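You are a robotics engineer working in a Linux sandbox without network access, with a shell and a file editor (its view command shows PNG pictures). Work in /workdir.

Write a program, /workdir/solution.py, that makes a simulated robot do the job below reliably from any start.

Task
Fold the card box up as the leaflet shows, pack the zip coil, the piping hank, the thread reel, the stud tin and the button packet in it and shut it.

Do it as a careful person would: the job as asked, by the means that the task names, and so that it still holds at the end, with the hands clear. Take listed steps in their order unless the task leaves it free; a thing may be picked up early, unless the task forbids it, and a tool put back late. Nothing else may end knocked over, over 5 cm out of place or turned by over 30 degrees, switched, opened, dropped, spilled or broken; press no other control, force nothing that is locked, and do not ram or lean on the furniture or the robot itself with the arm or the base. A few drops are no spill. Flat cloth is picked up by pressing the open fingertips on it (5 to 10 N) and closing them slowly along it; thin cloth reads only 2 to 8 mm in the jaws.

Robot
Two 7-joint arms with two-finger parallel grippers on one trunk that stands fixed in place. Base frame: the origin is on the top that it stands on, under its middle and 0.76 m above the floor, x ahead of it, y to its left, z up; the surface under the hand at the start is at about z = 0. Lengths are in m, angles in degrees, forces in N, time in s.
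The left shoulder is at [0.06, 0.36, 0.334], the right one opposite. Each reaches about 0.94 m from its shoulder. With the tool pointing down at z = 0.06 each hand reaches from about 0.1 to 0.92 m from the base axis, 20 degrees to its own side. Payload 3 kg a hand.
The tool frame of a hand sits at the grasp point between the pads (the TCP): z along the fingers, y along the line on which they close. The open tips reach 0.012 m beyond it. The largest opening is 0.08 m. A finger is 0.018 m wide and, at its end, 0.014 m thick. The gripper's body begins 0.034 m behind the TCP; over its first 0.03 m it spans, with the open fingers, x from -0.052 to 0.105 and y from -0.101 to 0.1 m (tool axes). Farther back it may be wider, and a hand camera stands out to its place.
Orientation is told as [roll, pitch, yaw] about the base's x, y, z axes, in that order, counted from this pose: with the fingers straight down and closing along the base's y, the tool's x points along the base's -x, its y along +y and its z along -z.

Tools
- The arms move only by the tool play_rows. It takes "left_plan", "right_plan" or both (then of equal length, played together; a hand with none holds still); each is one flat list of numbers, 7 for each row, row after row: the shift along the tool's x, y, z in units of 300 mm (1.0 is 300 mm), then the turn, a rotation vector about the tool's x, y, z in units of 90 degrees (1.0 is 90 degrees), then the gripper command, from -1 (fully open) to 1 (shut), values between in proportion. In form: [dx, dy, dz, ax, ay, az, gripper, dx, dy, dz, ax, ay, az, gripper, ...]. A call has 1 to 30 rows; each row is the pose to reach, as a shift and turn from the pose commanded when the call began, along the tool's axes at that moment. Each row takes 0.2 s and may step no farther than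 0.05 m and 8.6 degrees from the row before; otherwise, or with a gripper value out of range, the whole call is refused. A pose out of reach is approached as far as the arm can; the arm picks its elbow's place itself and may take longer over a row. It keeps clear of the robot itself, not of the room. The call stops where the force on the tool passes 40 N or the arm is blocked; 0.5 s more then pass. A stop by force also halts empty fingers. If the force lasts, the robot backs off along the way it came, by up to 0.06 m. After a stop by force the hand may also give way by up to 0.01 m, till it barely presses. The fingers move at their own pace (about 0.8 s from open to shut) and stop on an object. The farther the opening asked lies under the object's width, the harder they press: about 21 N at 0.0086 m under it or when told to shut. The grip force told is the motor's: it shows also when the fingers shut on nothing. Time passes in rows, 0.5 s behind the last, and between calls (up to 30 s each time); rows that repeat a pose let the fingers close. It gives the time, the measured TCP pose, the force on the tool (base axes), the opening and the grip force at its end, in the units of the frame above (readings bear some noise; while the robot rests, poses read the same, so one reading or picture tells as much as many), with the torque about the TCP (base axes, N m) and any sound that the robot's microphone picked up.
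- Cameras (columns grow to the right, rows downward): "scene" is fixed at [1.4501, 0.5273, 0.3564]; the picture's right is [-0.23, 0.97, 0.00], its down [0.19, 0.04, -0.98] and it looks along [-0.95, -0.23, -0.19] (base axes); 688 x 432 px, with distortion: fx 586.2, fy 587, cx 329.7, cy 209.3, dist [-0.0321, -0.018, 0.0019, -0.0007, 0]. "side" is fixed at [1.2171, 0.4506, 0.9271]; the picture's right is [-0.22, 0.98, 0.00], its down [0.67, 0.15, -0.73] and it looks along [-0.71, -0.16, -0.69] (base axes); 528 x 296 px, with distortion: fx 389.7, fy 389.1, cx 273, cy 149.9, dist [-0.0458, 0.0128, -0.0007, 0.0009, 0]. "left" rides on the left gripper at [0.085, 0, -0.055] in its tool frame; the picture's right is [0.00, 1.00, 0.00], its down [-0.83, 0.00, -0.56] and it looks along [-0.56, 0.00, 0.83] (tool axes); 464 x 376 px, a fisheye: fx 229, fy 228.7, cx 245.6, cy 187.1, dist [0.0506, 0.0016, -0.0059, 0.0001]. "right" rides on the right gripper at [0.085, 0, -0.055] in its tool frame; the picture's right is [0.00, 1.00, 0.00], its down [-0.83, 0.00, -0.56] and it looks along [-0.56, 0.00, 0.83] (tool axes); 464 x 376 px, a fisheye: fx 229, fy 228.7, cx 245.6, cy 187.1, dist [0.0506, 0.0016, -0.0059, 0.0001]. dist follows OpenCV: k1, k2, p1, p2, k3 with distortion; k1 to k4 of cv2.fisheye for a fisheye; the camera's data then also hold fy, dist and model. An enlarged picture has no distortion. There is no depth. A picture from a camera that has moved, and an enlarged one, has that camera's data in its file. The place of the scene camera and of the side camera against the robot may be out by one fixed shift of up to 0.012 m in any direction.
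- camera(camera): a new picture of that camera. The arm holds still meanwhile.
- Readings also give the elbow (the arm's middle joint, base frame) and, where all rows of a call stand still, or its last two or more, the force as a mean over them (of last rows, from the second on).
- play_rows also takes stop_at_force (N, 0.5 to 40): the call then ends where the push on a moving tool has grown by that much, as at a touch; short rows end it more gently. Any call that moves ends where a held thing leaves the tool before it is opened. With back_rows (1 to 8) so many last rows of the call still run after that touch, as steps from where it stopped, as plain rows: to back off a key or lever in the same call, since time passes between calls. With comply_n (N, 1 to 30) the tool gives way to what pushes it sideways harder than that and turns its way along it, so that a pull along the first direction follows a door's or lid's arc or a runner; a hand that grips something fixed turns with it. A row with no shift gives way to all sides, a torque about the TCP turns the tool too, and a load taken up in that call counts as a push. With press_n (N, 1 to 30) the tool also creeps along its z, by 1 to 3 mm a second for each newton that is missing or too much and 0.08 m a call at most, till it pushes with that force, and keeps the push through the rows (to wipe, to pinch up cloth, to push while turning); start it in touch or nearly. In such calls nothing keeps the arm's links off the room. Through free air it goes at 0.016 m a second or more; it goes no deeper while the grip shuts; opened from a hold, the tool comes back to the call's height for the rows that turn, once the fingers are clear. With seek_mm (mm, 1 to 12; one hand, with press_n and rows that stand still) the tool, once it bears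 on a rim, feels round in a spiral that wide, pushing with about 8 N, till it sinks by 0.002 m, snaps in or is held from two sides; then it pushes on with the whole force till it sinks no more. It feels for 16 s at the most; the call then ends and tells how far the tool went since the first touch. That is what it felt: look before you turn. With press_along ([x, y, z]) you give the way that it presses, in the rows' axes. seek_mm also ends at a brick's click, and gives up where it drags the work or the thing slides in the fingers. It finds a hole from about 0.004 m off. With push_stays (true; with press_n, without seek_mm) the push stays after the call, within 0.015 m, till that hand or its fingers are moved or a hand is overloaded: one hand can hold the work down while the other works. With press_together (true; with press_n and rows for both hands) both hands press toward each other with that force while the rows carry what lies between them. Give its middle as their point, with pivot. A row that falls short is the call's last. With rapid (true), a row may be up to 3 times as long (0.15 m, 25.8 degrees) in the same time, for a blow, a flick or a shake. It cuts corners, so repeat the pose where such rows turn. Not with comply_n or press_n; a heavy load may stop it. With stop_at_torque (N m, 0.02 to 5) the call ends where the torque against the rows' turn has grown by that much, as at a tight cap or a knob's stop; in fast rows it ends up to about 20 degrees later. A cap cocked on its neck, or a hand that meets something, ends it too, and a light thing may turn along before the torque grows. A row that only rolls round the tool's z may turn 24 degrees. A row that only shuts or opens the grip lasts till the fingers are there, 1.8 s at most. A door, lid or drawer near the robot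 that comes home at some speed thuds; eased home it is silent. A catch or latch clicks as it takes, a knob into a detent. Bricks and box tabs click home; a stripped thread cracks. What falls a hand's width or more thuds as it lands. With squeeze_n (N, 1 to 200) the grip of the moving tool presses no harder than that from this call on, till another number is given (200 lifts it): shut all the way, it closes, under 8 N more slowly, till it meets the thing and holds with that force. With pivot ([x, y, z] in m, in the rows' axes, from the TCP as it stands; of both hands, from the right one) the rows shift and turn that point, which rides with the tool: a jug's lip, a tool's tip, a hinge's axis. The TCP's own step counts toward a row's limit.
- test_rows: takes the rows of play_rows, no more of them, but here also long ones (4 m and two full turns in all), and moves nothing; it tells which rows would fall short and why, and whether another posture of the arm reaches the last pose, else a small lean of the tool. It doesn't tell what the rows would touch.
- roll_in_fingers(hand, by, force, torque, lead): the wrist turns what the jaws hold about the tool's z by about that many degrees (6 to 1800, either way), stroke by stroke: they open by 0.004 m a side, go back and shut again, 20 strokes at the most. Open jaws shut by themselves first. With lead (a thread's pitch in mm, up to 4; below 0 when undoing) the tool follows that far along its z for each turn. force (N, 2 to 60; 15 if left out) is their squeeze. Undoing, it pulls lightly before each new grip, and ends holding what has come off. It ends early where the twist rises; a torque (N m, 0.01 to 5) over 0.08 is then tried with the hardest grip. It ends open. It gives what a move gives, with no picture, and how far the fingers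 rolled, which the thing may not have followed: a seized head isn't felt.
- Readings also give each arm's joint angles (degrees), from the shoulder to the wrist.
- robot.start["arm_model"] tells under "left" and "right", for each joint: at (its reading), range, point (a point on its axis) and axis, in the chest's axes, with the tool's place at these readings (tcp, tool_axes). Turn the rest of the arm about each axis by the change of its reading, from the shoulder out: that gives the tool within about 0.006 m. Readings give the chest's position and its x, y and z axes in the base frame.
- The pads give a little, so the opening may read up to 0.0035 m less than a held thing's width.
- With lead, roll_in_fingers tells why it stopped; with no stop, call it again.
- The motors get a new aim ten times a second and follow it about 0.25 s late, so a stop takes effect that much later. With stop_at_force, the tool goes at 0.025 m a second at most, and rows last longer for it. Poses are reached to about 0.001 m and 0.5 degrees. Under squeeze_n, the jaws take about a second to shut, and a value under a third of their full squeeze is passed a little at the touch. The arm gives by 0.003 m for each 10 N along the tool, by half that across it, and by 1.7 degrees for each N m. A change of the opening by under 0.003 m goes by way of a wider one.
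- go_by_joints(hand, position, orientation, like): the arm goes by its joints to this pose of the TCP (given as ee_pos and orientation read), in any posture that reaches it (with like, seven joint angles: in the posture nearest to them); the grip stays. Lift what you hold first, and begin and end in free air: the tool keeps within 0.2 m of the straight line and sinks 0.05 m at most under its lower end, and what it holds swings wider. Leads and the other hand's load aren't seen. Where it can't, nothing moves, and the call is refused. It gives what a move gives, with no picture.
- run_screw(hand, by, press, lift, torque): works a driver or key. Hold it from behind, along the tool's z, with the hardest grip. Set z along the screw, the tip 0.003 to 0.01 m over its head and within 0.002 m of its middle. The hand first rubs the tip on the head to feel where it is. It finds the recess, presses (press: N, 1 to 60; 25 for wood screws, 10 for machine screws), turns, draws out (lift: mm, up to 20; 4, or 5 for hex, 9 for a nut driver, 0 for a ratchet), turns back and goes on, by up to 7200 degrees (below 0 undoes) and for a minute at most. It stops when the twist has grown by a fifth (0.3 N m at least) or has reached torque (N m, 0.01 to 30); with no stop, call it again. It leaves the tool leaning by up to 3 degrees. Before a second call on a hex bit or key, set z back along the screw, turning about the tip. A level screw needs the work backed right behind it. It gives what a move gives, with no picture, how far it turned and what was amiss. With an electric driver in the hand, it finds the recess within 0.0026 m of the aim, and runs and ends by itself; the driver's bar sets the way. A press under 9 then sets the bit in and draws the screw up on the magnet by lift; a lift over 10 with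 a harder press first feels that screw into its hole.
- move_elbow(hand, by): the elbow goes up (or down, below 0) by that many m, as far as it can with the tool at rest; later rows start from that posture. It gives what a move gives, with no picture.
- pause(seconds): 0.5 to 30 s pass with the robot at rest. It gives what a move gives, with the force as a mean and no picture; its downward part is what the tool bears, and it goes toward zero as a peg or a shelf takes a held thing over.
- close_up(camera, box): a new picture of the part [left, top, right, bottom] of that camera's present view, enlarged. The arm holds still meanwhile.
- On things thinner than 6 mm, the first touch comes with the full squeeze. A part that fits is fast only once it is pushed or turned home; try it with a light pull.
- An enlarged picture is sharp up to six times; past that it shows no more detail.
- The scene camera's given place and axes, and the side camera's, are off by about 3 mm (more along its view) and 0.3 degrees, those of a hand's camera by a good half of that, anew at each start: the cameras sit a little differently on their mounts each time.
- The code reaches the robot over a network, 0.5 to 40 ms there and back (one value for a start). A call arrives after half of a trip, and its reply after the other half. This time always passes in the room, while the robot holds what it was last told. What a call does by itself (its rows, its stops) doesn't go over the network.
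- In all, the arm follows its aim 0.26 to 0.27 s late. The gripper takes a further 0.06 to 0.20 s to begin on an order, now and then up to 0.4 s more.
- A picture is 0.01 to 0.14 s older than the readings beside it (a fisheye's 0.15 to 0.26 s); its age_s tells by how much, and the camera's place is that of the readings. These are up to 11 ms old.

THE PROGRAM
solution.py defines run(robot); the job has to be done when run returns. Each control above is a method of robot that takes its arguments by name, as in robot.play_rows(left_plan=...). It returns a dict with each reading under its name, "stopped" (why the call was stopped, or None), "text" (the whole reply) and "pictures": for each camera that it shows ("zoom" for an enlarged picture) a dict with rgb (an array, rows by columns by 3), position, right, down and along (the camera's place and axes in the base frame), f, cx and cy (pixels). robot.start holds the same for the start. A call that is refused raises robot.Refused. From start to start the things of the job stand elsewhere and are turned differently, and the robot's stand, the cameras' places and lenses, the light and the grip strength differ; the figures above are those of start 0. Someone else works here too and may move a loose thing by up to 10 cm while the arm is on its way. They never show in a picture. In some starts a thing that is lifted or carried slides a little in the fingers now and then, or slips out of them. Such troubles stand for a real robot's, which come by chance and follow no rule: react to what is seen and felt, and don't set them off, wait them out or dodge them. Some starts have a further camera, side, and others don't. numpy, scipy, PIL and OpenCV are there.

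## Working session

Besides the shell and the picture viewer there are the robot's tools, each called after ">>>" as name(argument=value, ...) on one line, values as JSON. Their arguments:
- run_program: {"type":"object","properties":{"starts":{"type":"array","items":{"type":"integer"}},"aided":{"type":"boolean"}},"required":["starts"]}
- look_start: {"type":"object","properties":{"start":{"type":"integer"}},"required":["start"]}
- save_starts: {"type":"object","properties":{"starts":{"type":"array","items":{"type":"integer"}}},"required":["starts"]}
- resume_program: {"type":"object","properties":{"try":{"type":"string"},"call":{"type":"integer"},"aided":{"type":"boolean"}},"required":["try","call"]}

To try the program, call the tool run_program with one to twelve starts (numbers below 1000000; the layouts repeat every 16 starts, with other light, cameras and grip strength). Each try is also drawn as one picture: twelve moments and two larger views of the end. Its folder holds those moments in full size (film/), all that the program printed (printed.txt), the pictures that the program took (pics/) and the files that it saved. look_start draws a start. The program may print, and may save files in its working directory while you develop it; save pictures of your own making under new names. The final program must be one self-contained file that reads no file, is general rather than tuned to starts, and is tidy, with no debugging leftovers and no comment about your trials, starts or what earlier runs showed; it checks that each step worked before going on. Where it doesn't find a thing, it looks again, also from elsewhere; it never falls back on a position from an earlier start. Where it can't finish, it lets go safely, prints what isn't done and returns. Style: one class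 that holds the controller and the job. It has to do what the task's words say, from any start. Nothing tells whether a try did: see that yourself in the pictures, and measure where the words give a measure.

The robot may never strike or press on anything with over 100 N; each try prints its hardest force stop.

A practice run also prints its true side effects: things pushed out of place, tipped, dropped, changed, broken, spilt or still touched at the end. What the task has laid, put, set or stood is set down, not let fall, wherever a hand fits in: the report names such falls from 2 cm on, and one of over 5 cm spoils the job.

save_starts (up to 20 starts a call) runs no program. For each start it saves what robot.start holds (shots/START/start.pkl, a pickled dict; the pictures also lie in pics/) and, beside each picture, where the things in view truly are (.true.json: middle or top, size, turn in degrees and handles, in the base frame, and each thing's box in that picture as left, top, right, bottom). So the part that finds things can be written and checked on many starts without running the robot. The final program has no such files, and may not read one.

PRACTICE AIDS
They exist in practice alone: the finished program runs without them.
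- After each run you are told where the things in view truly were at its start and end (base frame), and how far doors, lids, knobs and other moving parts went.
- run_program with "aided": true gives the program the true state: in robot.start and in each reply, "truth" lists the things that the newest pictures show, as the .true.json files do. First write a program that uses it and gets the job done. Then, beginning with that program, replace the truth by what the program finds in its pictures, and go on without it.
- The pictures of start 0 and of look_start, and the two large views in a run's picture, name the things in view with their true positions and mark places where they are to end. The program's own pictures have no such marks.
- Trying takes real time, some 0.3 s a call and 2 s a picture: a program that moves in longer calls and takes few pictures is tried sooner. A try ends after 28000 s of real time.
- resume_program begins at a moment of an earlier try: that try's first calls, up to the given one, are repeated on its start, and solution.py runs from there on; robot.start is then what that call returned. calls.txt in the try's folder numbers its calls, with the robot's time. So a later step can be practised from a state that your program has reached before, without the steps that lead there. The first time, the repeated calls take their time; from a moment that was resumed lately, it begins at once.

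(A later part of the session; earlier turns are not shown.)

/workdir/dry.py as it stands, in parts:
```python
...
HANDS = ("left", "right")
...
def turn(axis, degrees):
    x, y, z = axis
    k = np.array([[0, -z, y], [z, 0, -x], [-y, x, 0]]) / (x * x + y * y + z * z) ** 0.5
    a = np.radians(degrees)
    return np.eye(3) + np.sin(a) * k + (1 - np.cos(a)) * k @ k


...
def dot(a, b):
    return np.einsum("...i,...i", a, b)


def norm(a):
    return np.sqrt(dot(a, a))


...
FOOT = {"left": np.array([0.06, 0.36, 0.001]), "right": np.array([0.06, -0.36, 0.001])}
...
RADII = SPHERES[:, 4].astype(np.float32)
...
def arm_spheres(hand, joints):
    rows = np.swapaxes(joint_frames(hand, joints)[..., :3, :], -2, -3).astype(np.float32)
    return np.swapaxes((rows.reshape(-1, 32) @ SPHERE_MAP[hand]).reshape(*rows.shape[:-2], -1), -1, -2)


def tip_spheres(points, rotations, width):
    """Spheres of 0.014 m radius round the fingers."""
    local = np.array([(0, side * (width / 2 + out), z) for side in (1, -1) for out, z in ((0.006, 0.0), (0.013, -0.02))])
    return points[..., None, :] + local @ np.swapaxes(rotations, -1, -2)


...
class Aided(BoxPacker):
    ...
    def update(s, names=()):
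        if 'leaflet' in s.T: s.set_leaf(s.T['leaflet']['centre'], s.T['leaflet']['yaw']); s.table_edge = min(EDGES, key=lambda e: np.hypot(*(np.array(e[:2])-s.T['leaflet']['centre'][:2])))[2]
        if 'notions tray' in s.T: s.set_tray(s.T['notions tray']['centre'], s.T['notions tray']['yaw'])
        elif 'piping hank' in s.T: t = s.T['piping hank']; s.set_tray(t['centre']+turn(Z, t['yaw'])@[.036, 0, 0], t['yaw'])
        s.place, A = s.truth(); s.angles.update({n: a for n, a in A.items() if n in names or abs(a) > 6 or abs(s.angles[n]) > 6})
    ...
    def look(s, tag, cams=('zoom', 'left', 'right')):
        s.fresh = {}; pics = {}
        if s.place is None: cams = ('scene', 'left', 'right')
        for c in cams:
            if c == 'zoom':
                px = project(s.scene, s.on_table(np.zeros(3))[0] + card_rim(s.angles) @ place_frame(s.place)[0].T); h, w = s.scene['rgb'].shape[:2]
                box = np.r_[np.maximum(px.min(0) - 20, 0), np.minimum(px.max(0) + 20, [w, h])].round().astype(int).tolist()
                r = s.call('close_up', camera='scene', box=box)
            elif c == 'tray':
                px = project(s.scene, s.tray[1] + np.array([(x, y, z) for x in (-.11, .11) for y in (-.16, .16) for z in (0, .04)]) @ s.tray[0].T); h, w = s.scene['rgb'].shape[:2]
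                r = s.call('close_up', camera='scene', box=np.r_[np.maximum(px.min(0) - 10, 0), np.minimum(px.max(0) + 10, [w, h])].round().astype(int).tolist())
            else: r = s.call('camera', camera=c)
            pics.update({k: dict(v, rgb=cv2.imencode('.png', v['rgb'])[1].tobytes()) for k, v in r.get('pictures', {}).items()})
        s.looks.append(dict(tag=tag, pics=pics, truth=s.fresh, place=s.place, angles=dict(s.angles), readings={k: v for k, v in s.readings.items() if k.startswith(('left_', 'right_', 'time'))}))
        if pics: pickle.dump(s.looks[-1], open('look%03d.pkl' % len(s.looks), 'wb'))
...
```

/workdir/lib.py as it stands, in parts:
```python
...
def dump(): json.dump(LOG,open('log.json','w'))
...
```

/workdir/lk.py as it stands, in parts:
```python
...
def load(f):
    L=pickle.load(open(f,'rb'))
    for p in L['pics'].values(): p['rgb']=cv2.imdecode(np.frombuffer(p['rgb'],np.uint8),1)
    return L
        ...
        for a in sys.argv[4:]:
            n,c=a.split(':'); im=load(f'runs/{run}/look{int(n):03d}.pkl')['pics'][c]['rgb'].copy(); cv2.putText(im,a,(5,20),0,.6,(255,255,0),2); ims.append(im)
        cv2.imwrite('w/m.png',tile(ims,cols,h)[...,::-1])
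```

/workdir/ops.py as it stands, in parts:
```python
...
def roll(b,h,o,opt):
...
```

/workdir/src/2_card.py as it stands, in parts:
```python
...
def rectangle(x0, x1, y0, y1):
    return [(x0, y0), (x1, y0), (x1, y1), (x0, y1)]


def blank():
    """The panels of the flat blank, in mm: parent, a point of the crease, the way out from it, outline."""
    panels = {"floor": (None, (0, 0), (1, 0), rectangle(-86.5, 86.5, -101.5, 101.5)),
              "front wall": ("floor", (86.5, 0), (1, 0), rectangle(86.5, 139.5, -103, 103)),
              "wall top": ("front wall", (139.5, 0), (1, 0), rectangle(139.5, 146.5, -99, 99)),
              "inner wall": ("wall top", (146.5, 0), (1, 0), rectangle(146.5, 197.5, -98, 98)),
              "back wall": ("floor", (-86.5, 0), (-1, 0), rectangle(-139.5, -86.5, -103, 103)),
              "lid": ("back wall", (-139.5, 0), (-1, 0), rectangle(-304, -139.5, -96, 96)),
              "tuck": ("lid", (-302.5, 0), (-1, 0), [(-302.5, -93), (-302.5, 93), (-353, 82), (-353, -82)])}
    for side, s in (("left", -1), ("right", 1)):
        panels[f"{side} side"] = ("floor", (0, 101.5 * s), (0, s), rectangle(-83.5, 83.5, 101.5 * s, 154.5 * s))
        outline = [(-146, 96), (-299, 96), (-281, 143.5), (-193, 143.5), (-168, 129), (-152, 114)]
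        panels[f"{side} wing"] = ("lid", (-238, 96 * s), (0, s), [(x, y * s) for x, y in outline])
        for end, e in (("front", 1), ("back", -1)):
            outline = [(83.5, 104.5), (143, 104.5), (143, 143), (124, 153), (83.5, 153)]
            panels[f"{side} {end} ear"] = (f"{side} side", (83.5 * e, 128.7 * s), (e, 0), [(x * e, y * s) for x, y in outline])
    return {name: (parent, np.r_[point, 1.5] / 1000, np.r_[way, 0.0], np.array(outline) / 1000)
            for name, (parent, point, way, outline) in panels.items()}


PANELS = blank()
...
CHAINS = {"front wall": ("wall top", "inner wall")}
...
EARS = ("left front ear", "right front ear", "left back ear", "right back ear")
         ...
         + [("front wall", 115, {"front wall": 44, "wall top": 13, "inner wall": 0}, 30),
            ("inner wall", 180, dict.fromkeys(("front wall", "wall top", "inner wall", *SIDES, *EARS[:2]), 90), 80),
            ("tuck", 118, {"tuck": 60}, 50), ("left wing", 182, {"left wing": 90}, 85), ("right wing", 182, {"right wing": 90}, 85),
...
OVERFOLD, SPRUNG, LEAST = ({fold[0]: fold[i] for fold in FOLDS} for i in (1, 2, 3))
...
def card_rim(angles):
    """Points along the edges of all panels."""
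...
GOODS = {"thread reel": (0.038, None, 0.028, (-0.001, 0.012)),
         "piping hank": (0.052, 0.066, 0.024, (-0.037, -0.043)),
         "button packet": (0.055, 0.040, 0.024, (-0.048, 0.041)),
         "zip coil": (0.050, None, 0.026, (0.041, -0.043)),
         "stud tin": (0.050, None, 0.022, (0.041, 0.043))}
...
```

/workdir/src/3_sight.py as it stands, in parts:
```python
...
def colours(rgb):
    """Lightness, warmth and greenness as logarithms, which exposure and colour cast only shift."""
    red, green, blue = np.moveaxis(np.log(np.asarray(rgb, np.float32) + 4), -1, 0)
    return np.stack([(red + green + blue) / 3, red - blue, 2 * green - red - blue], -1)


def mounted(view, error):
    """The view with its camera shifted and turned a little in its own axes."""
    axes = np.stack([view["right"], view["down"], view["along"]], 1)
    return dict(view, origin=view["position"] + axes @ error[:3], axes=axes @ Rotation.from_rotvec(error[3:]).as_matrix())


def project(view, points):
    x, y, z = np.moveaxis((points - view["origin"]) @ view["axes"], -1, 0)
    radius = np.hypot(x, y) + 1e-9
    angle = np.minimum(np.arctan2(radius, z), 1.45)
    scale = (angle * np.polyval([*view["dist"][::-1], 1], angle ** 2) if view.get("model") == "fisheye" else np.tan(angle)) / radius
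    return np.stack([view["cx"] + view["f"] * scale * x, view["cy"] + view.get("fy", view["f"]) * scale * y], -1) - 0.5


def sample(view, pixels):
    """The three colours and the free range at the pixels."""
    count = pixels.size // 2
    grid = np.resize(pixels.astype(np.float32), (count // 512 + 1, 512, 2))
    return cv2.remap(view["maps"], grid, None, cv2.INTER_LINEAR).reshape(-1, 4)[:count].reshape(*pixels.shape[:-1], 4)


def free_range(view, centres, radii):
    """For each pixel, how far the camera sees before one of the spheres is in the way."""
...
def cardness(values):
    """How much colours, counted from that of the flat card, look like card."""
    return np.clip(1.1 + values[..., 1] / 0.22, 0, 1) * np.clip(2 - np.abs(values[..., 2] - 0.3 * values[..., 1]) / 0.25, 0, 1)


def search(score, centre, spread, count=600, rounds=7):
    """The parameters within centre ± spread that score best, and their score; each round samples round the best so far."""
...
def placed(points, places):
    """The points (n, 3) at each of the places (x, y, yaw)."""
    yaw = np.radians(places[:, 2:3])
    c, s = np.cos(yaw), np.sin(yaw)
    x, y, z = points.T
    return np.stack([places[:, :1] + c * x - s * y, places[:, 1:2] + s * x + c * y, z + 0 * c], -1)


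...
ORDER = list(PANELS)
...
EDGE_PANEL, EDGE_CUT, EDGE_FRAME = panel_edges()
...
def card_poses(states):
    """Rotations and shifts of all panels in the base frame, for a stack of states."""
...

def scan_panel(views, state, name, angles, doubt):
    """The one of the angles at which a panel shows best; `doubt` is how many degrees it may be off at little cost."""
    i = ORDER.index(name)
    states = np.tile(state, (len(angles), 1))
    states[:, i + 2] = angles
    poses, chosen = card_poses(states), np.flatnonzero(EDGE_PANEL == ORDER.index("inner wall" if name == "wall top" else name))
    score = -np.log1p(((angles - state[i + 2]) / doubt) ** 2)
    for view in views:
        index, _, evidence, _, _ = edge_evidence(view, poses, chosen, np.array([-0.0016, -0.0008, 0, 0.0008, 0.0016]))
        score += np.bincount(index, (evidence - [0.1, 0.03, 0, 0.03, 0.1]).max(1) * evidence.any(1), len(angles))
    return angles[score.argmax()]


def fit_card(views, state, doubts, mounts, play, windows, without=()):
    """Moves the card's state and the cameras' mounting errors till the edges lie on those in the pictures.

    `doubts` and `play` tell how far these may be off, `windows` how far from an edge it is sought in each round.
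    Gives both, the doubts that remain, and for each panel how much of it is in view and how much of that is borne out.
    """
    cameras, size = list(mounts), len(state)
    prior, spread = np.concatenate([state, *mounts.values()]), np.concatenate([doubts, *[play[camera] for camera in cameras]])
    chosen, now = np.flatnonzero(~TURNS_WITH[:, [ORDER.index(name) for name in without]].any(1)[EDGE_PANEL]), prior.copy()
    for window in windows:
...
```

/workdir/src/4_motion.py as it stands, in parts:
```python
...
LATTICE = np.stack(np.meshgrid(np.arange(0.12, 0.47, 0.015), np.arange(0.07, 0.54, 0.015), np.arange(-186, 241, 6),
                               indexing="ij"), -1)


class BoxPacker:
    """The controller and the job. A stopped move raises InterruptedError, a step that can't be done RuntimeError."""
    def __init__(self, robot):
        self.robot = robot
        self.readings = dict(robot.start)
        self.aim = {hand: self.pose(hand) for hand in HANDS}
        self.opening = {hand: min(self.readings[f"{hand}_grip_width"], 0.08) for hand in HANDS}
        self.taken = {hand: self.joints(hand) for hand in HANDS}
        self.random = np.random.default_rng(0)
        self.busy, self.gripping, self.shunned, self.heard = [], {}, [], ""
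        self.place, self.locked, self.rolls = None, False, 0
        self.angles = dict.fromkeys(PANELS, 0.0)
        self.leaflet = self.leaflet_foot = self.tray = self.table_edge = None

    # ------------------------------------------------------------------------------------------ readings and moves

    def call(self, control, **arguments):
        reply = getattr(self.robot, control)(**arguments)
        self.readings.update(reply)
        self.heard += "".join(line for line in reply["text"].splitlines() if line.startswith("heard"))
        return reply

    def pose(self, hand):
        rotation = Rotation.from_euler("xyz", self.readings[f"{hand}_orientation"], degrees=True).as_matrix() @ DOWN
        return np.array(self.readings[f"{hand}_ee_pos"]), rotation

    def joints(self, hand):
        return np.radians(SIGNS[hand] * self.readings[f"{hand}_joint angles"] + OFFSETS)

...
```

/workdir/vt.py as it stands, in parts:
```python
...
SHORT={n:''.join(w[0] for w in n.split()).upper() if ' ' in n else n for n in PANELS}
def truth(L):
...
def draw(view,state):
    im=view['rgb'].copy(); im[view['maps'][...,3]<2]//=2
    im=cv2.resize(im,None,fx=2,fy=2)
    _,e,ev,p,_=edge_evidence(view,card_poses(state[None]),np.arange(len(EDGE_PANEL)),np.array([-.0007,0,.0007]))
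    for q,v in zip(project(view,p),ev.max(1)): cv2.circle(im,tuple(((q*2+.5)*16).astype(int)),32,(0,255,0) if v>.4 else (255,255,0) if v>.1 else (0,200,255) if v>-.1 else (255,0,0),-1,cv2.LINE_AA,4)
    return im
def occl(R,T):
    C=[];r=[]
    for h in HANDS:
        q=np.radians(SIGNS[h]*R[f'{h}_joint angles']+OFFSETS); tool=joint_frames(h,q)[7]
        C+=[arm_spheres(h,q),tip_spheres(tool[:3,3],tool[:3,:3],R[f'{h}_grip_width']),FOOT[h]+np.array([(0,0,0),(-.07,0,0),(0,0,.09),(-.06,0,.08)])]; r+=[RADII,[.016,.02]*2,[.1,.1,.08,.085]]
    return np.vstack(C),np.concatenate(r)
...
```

```bash
cd /workdir; python3 - <<'E'
s=open('src/2_card.py').read()
s=s.replace("rectangle(86.5, 139.5, -103, 103)","rectangle(86.5, 139.5, -104, 104)").replace("rectangle(-139.5, -86.5, -103, 103)","rectangle(-139.5, -86.5, -104, 104)")
s=s.replace("rectangle(139.5, 146.5, -99, 99)","rectangle(139.5, 146.5, -98, 98)").replace("rectangle(146.5, 197.5, -98, 98)","rectangle(146.5, 197, -96.3, 96.3)")
s=s.replace("rectangle(-304, -139.5, -96, 96)","rectangle(-302.5, -139.5, -97, 97)").replace("[(-302.5, -93), (-302.5, 93), (-353, 82), (-353, -82)]","[(-302.5, -92), (-302.5, 92), (-349.5, 81.5), (-349.5, -81.5)]")
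s=s.replace("101.5 * s, 154.5 * s","101.5 * s, 154 * s").replace("[(-146, 96), (-299, 96), (-281, 143.5), (-193, 143.5), (-168, 129), (-152, 114)]","[(-146, 97), (-296, 97), (-279, 141.7), (-194, 141.7), (-169, 127.5), (-152, 112.5)]").replace("(-238, 96 * s)","(-238, 97 * s)")
s=s.replace("[(83.5, 104.5), (143, 104.5), (143, 143), (124, 153), (83.5, 153)]","[(83.5, 105.3), (142, 105.3), (142, 142.2), (123.5, 152.2), (83.5, 152.2)]")
open('src/2_card.py','w').write(s)
s=open('src/3_sight.py').read()
s=s.replace('''def scan_panel(views, state, name, angles, doubt):
    """The one of the angles at which a panel shows best; `doubt` is how many degrees it may be off at little cost."""
    i = ORDER.index(name)
    states''','''def scan_panel(views, state, name, doubt):
    """The angle at which a panel shows best; `doubt` is by how many degrees it may well be off."""
    i, step = ORDER.index(name), 1 if name == "lid" else 2.5
    low, high = (-70, 150) if name in EARS else (-25, 100) if name == "lid" else (0, 120)
    angles = np.r_[state[i + 2], np.arange(max(low, state[i + 2] - 6 * doubt), min(high, state[i + 2] + 6 * doubt), step)]
    states''')
s=s.replace("score = -np.log1p(((angles - state[i + 2]) / doubt) ** 2)","score = -1.5 * np.log1p(((angles - state[i + 2]) / doubt) ** 2)")
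s+='''

def overlap(views, points, places):
    """How well the points of a card at each of the places fall on card in the pictures."""
    points, score = placed(points, places), 0
    for view in views:
        values = sample(view, project(view, points))
        score += np.where(values[..., 3] > norm(points - view["origin"]), cardness(values) - 0.75, 0).mean(1)
    return score


def card_surface(angles):
    """Points on the panels, most of them a little inside their edges."""
    rotations, shifts = card_poses(np.array([[0, 0, 0] + [angles[name] for name in ORDER[1:]]]))
    inside = EDGE_FRAME[::3, :, 0] - EDGE_FRAME[::3, :, 2] * np.resize([0.004, 0.004, 0.014], len(EDGE_FRAME[::3]))[:, None]
    return shifts[0, EDGE_PANEL[::3]] + dot(rotations[0, EDGE_PANEL[::3]], inside[:, None])
'''
open('src/3_sight.py','w').write(s)
s=open('src/4_motion.py').read()
s=s.replace("""        self.leaflet = self.leaflet_foot = self.tray = self.table_edge = None
""","""        self.leaflet = self.leaflet_foot = self.tray = self.table_edge = None
        self.goods, self.packed, self.unseen = {}, {}, set()
        self.mounts, self.tints = {camera: np.zeros(6) for camera in CAMERAS}, dict.fromkeys(CAMERAS, 0)
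""").replace("""                               indexing="ij"), -1)
""","""                               indexing="ij"), -1)
# How far each camera may sit off its given place (m) and axes (rad).
CAMERAS = {"scene": np.repeat([0.008, 0.005], 3), "left": np.repeat([0.0012, 0.003], 3), "right": np.repeat([0.0012, 0.003], 3)}
""")
open('src/4_motion.py','w').write(s)
E
cat > src/5_look.py <<'E'
    # ----------------------------------------------------------------------------------------------------- looking

    def obstructions(self):
        """Spheres round all that may hide the card: centres and radii."""
        parts = [(np.r_[thing[:2], 0.016][None], [0.034]) for thing in {**self.goods, **self.packed}.values()]
        for hand in HANDS:
            parts += [(arm_spheres(hand, self.joints(hand)), RADII),
                      (tip_spheres(*self.pose(hand), self.readings[f"{hand}_grip_width"]), [0.015, 0.018] * 2),
                      (FOOT[hand] + [(0, 0, 0.01), (-0.07, 0, 0.01), (0, 0, 0.09), (-0.06, 0, 0.08)], [0.095, 0.1, 0.08, 0.085])]
        if self.tray:
            parts.append((self.tray[1] + TRAY_RIM @ self.tray[0].T - 0.007 * Z, [0.009] * len(TRAY_RIM)))
        return map(np.concatenate, zip(*parts))

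    def picture(self, camera, around):
        """A new picture; that of the scene camera is enlarged round the given points, or whole if there are none."""
        if camera in HANDS:
            return self.call("camera", camera=camera)["pictures"][camera]
        scene = mounted(self.robot.start["pictures"]["scene"], self.mounts["scene"])
        size = scene["rgb"].shape[1::-1]
        pixels = np.array([(0, 0), size]) if around is None else project(scene, around)
        box = np.r_[np.clip(pixels.min(0) - 20, 0, np.subtract(size, 60)), np.clip(pixels.max(0) + 20, 60, size)]
        return self.call("close_up", camera="scene", box=box.round().astype(int).tolist())["pictures"]["zoom"]

    def view(self, camera, around=None):
        view = mounted(dict(self.picture(camera, around), camera=camera), self.mounts[camera])
        shades = colours(cv2.GaussianBlur(view["rgb"].astype(np.float32), (0, 0), 0.7)) - self.tints[camera]
        return dict(view, maps=np.dstack([shades, free_range(view, *self.obstructions())]).astype(np.float32))

    def box_views(self, cameras=CAMERAS):
        return [self.view(camera, placed(card_rim(self.angles), self.place[None])[0]) for camera in cameras]

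    def doubts(self, names):
        """By how many degrees each panel may have turned; the named ones have just been worked on."""
        fast = SPRUNG["inner wall"] if self.locked else ()
        loose = [name for name in ORDER[1:] if abs(self.angles[name]) > 3 or name == "lid" and self.angles["back wall"] > 3]
        return np.array([0.3 if name in fast else 35 if name in names else 5 if name in loose else 0.01 for name in ORDER[1:]])

    def fit(self, views, state, doubts, windows, without=()):
        return fit_card(views, state, doubts, self.mounts, {camera: play / 5 for camera, play in CAMERAS.items()}, windows, without)

    def track(self, views, names=(), anywhere=False):
        """Finds the box and the angles of its panels in the views; tells whether they bear it out."""
        doubts = np.r_[0.005, 0.005, 3, self.doubts(names)]
        state = np.r_[self.place, [self.angles[name] for name in ORDER[1:]]]
        worked = [name for name, doubt in zip(ORDER[1:], doubts[3:]) if doubt > 10]
        if anywhere:
            state[:3] = search(functools.partial(overlap, views, card_surface(self.angles)), self.place, (0.12, 0.12, 45), 1500)[0]
        state[:3] = self.fit(views, state, doubts, (0.007, 0.004, 0.002), worked)[0][:3]
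        for i, name in enumerate(ORDER[1:], 3):
            if doubts[i] > 1:
                state[i] = scan_panel(views, state, name, doubts[i])
        state, _, left, (seen, borne) = self.fit(views, state, np.minimum(doubts, 12), (0.003, 0.002, 0.0012, 0.0012))
        self.quality = borne.sum() / max(seen.sum(), 1), seen, borne, left
        if borne.sum() < max(0.3 * seen.sum(), 15):
            return False
        self.place, self.unseen = state[:3], {name for name in worked if left[ORDER.index(name) + 2] > 4}
        self.angles.update({name: angle for name, angle, doubt in zip(ORDER[1:], state[3:], doubts[3:]) if doubt > 1})
        return True
E
cat >> src/3_sight.py <<'E'


def outline_points(corners, step):
    corners = np.array(corners, float)
    return np.vstack([np.linspace(a, b, int(norm(b - a) / step) + 1, endpoint=False) for a, b in zip(corners, np.roll(corners, -1, 0))])


TRAY_RIM = outline_points([(x, y, 0.012) for x, y in rectangle(-0.078, 0.078, -0.133, 0.133)], 0.011)
E
python3 - <<'E'
s=open('/workdir/vt.py').read()
s=s[:s.index('def occl')]+'''
class Replay(BoxPacker):
    def __init__(s,L):
        class R: start=L['readings']
        super().__init__(R); s.T={}
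    def at(s,L): s.L=L; s.readings=L['readings']; s.T.update(L['truth'])
    def picture(s,c,around): return s.L['pics']['zoom' if c=='scene' else c]
    def all(s): return [s.view('scene' if c=='zoom' else c) for c in s.L['pics'] if c!='scene']
def calibrate(run):
    Ls=[lk.load(f'{run}/look{n:03d}.pkl') for n in (2,3,4,5,6)]; b=Replay(Ls[0])
    if not Ls[1]['tag'].startswith('survey'): return
    for L in Ls: b.at(L)
    t=b.T['notions tray']; b.tray=(turn(Z,t['yaw']),np.r_[t['centre'][:2],0]); b.goods={n:np.array(b.T[n]['centre']) for n in GOODS}
    place,A=truth(Ls[1]); V=[]
    for L in Ls[1:4]: b.at(L); V+=b.all()
    pts=placed(np.array([(x,y,.003) for x in np.linspace(-.05,.05,9) for y in np.linspace(-.06,.06,9)]),place[None])[0]
    for v in V:
        s=sample(v,project(v,pts)); s=s[s[:,3]>norm(pts-v['origin'])]; b.tints[v['camera']]=np.median(s[:,:3],0); v['maps'][...,:3]-=b.tints[v['camera']]
    st,b.mounts,d,sup=fit_card(V,np.r_[place,np.zeros(14)],np.r_[.02,.02,5,[.01]*14],b.mounts,CAMERAS,(.012,.008,.005,.003,.002,.0015,.0015))
    b.place=st[:3]; return b
def step(b,L):
    b.at(L); b.place=L['place'].copy(); b.angles=dict(L['angles']); A=b.angles
    b.locked=A['inner wall']>80 and A['wall top']>80
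    if b.locked: A.update(SPRUNG['inner wall'])
    b.goods={n:np.array(b.T[n]['centre']) for n in GOODS}
    names=[n for n in L['tag'][8:].split(',') if n] if L['tag'].startswith('measure') else []
    if len(names)==1: names+=list(CHAINS.get(names[0],()))+[e for e in EARS if PANELS[e][0]==names[0]]
    if 'back wall' in names: names+=['lid']
    V=b.all(); return V,names,b.track(V,names)
'''
open('/workdir/vt.py','w').write(s)
E
cat > t.py <<'E'
exec(open('vt.py').read())
out=[]
for run in sys.argv[2:]:
    b=calibrate('runs/'+run)
    if not b: continue
    for f in sorted(glob.glob(f'runs/{run}/look*.pkl'))[6:]:
        L=lk.load(f); b.at(L)
        if not L['tag'].startswith(('measure','locate','confirm')): continue
        place,A=truth(L)
        if place is None: continue
        t=time.process_time(); V,names,ok=step(b,L); t=time.process_time()-t
        out.append(dict(run=run,n=int(f[-7:-4]),tag=L['tag'],ok=ok,names=names,e=(b.place-place)*[1000,1000,1],prior=(L['place']-place)*[1000,1000,1],A=A,est=dict(b.angles),before=L['angles'],q=b.quality,t=t,unseen=b.unseen))
pickle.dump(out,open(f'w/v{sys.argv[1]}.pkl','wb'))
E
cat > vs.py <<'E'
import pickle,sys,numpy as np
np.set_printoptions(suppress=True,precision=1,linewidth=200)
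exec(open('vt.py').read())
O=sum([pickle.load(open(f'w/v{k}.pkl','rb')) for k in sys.argv[1]],[]); lim=float(sys.argv[2]) if len(sys.argv)>2 else 5
E=np.array([o['e'] for o in O]); print(len(O),'place med/90/max',np.percentile(np.hypot(E[:,0],E[:,1]),[50,90,99]),np.percentile(abs(E[:,2])*10,[50,90,99]),'t',np.mean([o['t'] for o in O]).round(2),'q',np.percentile([o['q'][0]*100 for o in O],[0,1,5,50]))
for n in ORDER[1:]:
    d=np.array([o['est'][n]-o['A'][n] for o in O if n in o['A'] and (abs(o['A'][n])>1 or abs(o['est'][n])>1)])
    if len(d): print(SHORT[n],len(d),np.median(d).round(1),np.percentile(abs(d),[50,90,99]),end=' | ')
print()
for o in O:
    bad=['%s%s %.0f>%.0f(%.0f)s%.0f'%('*'*(n in o['names']),SHORT[n],o['before'][n],o['est'][n],a,o['q'][3][ORDER.index(n)+2]) for n,a in o['A'].items() if abs(o['est'][n]-a)>lim*(1.5 if n in EARS else 1) and not (n in EARS[:2] and o['before']['inner wall']>80)]
    if bad or not o['ok'] or np.hypot(*o['e'][:2])>lim/2 or abs(o['e'][2])>lim/5: print(o['run'][-2:],o['n'],o['tag'][:14],'' if o['ok'] else 'LOST','q%.2f'%o['q'][0],o['e'],*([o['prior']] if abs(o['prior']).max()>5 else []),*bad)
E
(timeout 300 python3 t.py a 073_start34 & timeout 300 python3 t.py b 073_start40; wait); python3 vs.py ab
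```

```text
121 place med/90/max [1.5 2.7 5.7] [ 1.1  3.3 12.6] t 0.23 q [38.3 45.7 49.3 59.2]
FW 54 0.5 [0.5 0.9 1.4] | WT 56 8.4 [8.4 9.1 9.1] | IW 51 -7.5 [7.5 8.2 8.2] | BW 15 0.1 [ 1.1  2.1 45. ] | lid 11 1.5 [ 1.9 23.8 29.4] | tuck 36 0.1 [ 0.8 15.9 36.9] | LS 85 -0.1 [0.2 1.5 3.5] | LW 29 -0.3 [ 1.   4.3 20.4] | LFE 75 0.4 [ 0.4  1.9 12.5] | LBE 90 -0.6 [1.2 2.8 8.9] | RS 70 -0.2 [ 1.   3.3 20.4] | RW 11 -0.2 [ 0.5 17.4 36.6] | RFE 49 0.4 [ 0.6  3.1 10.1] | RBE 75 -0.7 [0.9 2.7 8.8] | 
34 18 measure left f  q0.67 [0.6 0.1 0.1] *LFE 76>90(77)s2
34 25 confirm  q0.63 [-2.1  1.4 -0.1] LS 85>91(85)s1
34 27 confirm  q0.60 [ 0.1 -1.5  0.1] RFE 76>85(76)s2
34 31 confirm  q0.47 [ 1.1 -1.  -0.7] LBE 95>104(95)s2
34 36 confirm  q0.55 [-1.7 -4.1 -0.9]
34 37 locate  q0.54 [-4.4 -4.4 -1.3]
34 38 confirm  q0.54 [-4.1 -4.1 -1.3]
34 39 measure left s  q0.54 [-3.8 -3.8 -1. ]
34 40 confirm  q0.56 [-2.2 -1.1 -1.1] RS 91>101(91)s1
34 43 measure front   q0.58 [-0.3  0.5 -0.1] *WT 90>90(81)s0 *IW 90>90(98)s0
34 44 confirm  q0.57 [-0.7 -1.2 -0. ] WT 81>90(81)s0 IW 98>90(98)s0
34 45 locate  q0.63 [-1.7  1.6  0.2] WT 81>90(81)s0 IW 98>90(98)s0
34 47 measure tuck  q0.64 [-3.   1.9  0.3]
34 49 confirm  q0.58 [-2.4  0.5  0.1] WT 81>90(81)s0 IW 98>90(98)s0
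34 50 locate  q0.57 [-2.6 -0.1  0.2] WT 81>90(81)s0 IW 98>90(98)s0
34 52 measure left w  q0.60 [-3.1 -0.9  0. ]
34 57 confirm  q0.55 [-1.8  0.6  0.4] WT 81>90(81)s0 IW 98>90(98)s0
34 58 locate  q0.50 [-1.2  0.4  0.3] WT 81>90(81)s0 IW 98>90(98)s0
34 59 confirm  q0.58 [-0.8  1.4  0. ] WT 81>90(81)s0 IW 98>90(98)s0 tuck 58>52(58)s2
34 61 measure back w  q0.57 [-1.8  0.3  0. ] WT 81>90(81)s0 IW 98>90(98)s0
34 65 measure   q0.57 [0.7 2.4 0.2] WT 81>90(81)s0 IW 98>90(98)s0 tuck 58>29(58)s4
34 68 measure   q0.58 [-1.8  0.7  0.2] WT 81>90(81)s0 IW 98>90(98)s0 tuck 58>30(58)s4
34 71 measure   q0.58 [-1.4  0.6  0.1] WT 81>90(81)s0 IW 98>90(98)s0
34 74 measure   q0.56 [-1.9  0.2 -0. ] WT 81>90(81)s0 IW 98>90(98)s0
34 77 measure   q0.50 [-1.   0.5  0.2] WT 81>90(81)s0 IW 98>90(98)s0
34 79 confirm  q0.52 [-0.1  1.2  0.2] WT 81>90(81)s0 IW 98>90(98)s0
34 80 locate  q0.55 [-4.2 -1.6 -0. ] WT 81>90(81)s0 IW 98>90(98)s0
34 81 confirm  q0.51 [-1.  -1.  -0.1] WT 81>90(81)s0 IW 98>90(98)s0
34 90 measure lid,ba  q0.47 [ 1.2 -0.6  0. ] *BW 90>32(84)s2 *lid 90>88(65)s2 tuck 58>58(46)s5 LW 90>82(90)s1 RW 94>76(94)s5
34 91 measure floor,  q0.38 [-1.5 -0.9  0. ] *WT 81>90(81)s0 *IW 98>90(98)s0 *tuck 46>5(46)s4 *LW 90>113(90)s3 *RW 94>55(94)s1
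40 13 measure right   q0.61 [-2.6 -1.1 -0.1]
40 22 locate  q0.61 [-1.  -1.3 -0.1] LFE 76>89(76)s2
40 32 locate  q0.59 [-1.3 -2.1 -0.2] RS 82>112(92)s1 RFE 76>76(88)s5
40 33 confirm  q0.60 [-1.7 -2.1 -0.1] RS 92>111(92)s1
40 34 measure left s  q0.59 [-2.1 -2.2 -0.2] *RS 92>112(92)s1
40 38 measure front   q0.58 [-2.1 -0.5 -0.3] *WT 90>90(82)s0 *IW 90>90(97)s0
40 39 confirm  q0.56 [-1.7  0.1 -0.1] WT 82>90(82)s0 IW 97>90(97)s0
40 40 locate  q0.64 [-2.1  0.6  0. ] WT 82>90(82)s0 IW 97>90(98)s0
40 44 confirm  q0.60 [-2.7  1.1  0.2] WT 82>90(82)s0 IW 98>90(98)s0
40 45 locate  q0.61 [-2.   0.6  0.2] WT 82>90(82)s0 IW 98>90(98)s0
40 52 confirm  q0.61 [-2.5  0.8  0.2] WT 82>90(82)s0 IW 98>90(98)s0
40 53 locate  q0.59 [-3.   1.1  0.1] WT 82>90(82)s0 IW 98>90(98)s0
40 54 confirm  q0.62 [-1.9  1.6 -0. ] WT 82>90(82)s0 IW 98>90(98)s0
40 56 measure back w  q0.56 [-1.9  0.4 -0.1] WT 82>90(82)s0 IW 98>90(98)s0
40 58 confirm  q0.58 [-2.9  0.6 -0.2] WT 82>90(82)s0 IW 98>90(98)s0
40 59 locate  q0.56 [-0.5  0.4 -0.1] WT 82>90(82)s0 IW 98>90(98)s0
40 62 measure   q0.52 [-2.2 -1.  -0. ] WT 82>90(82)s0 IW 98>90(98)s0
40 65 measure   q0.51 [-0.5 -0.1  0. ] WT 82>90(82)s0 IW 98>90(98)s0
40 68 measure   q0.53 [-1.2 -0.8  0. ] WT 82>90(82)s0 IW 98>90(98)s0
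40 71 measure   q0.55 [-0.4 -1.   0. ] WT 82>90(82)s0 IW 98>90(98)s0
40 74 measure   q0.55 [-0.3 -0.5  0. ] WT 82>90(82)s0 IW 98>90(98)s0
40 76 confirm  q0.54 [-0.4 -0.9  0. ] WT 82>90(82)s0 IW 98>90(98)s0
40 77 locate  q0.54 [-2.6 -0.1 -0.3] WT 82>90(82)s0 IW 98>90(98)s0
40 78 confirm  q0.55 [-1.9  0.3 -0.1] WT 82>90(82)s0 IW 98>90(98)s0
40 87 measure lid,ba  q0.51 [ 1.8  1.5 -0.2] [ 5.2 -0.5 -1. ] WT 82>90(82)s0 *lid 90>93(63)s1 tuck 56>27(47)s4 LW 87>75(88)s2 LBE 95>79(93)s2 RBE 96>79(95)s2
40 88 measure floor,  q0.53 [-2.1  0.4  0.2] *WT 82>90(82)s0 *IW 98>90(98)s0 *RW 94>101(94)s1
```

```bash
cd /workdir; cat > vd.py <<'E'
exec(open('vt.py').read())
ims=[]; B={}
for a in sys.argv[1:]:
    s,n=a.split(':')[:2]; run=glob.glob(f'runs/07[2-9]_start{s}')[-1]
    if run not in B: B[run]=calibrate(run)
    b=B[run]; L=lk.load(f'{run}/look{int(n):03d}.pkl'); V,names,ok=step(b,L); place,A=truth(L)
    st=np.r_[b.place,[b.angles[k] for k in ORDER[1:]]]
    if a.endswith('t'): st=np.r_[place,[A.get(k,b.angles[k]) for k in ORDER[1:]]]
    print(a,ok,(b.place-place)*[1000,1000,1],{SHORT[k]:(round(b.angles[k]),round(v)) for k,v in A.items() if abs(v-b.angles[k])>3})
    row=[draw(v,st) for v in V]; row=[cv2.resize(i,(i.shape[1]*520//i.shape[0],520),interpolation=cv2.INTER_AREA) for i in row]; row=np.hstack(row); cv2.putText(row,a,(5,20),0,.7,(255,255,0),2); ims.append(np.pad(row,((0,2),(0,2110-row.shape[1]),(0,0))))
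cv2.imwrite('w/m.png',np.vstack(ims)[...,::-1])
E
sed -i 's/dict.fromkeys(("front wall", "wall top", "inner wall", \*SIDES, \*EARS\[:2\]), 90), 80),/{"wall top": 82, "inner wall": 98, **dict.fromkeys(("front wall", *SIDES, *EARS[:2]), 90)}, 80),/' src/2_card.py; sed -i "s/A\['wall top'\]>80/A['wall top']>75/" vt.py;  timeout 100 python3 vd.py 34:18 34:37 40:33
```

```text
34:18 True [0.6 0.1 0.1] {'LFE': (90, 77)}
34:37 True [-4.4 -4.4 -1.3] {'RS': (95, 91), 'RFE': (83, 86), 'RBE': (90, 94)}
40:33 True [-1.7 -2.1 -0.1] {'RS': (111, 92), 'RFE': (85, 88)}
```

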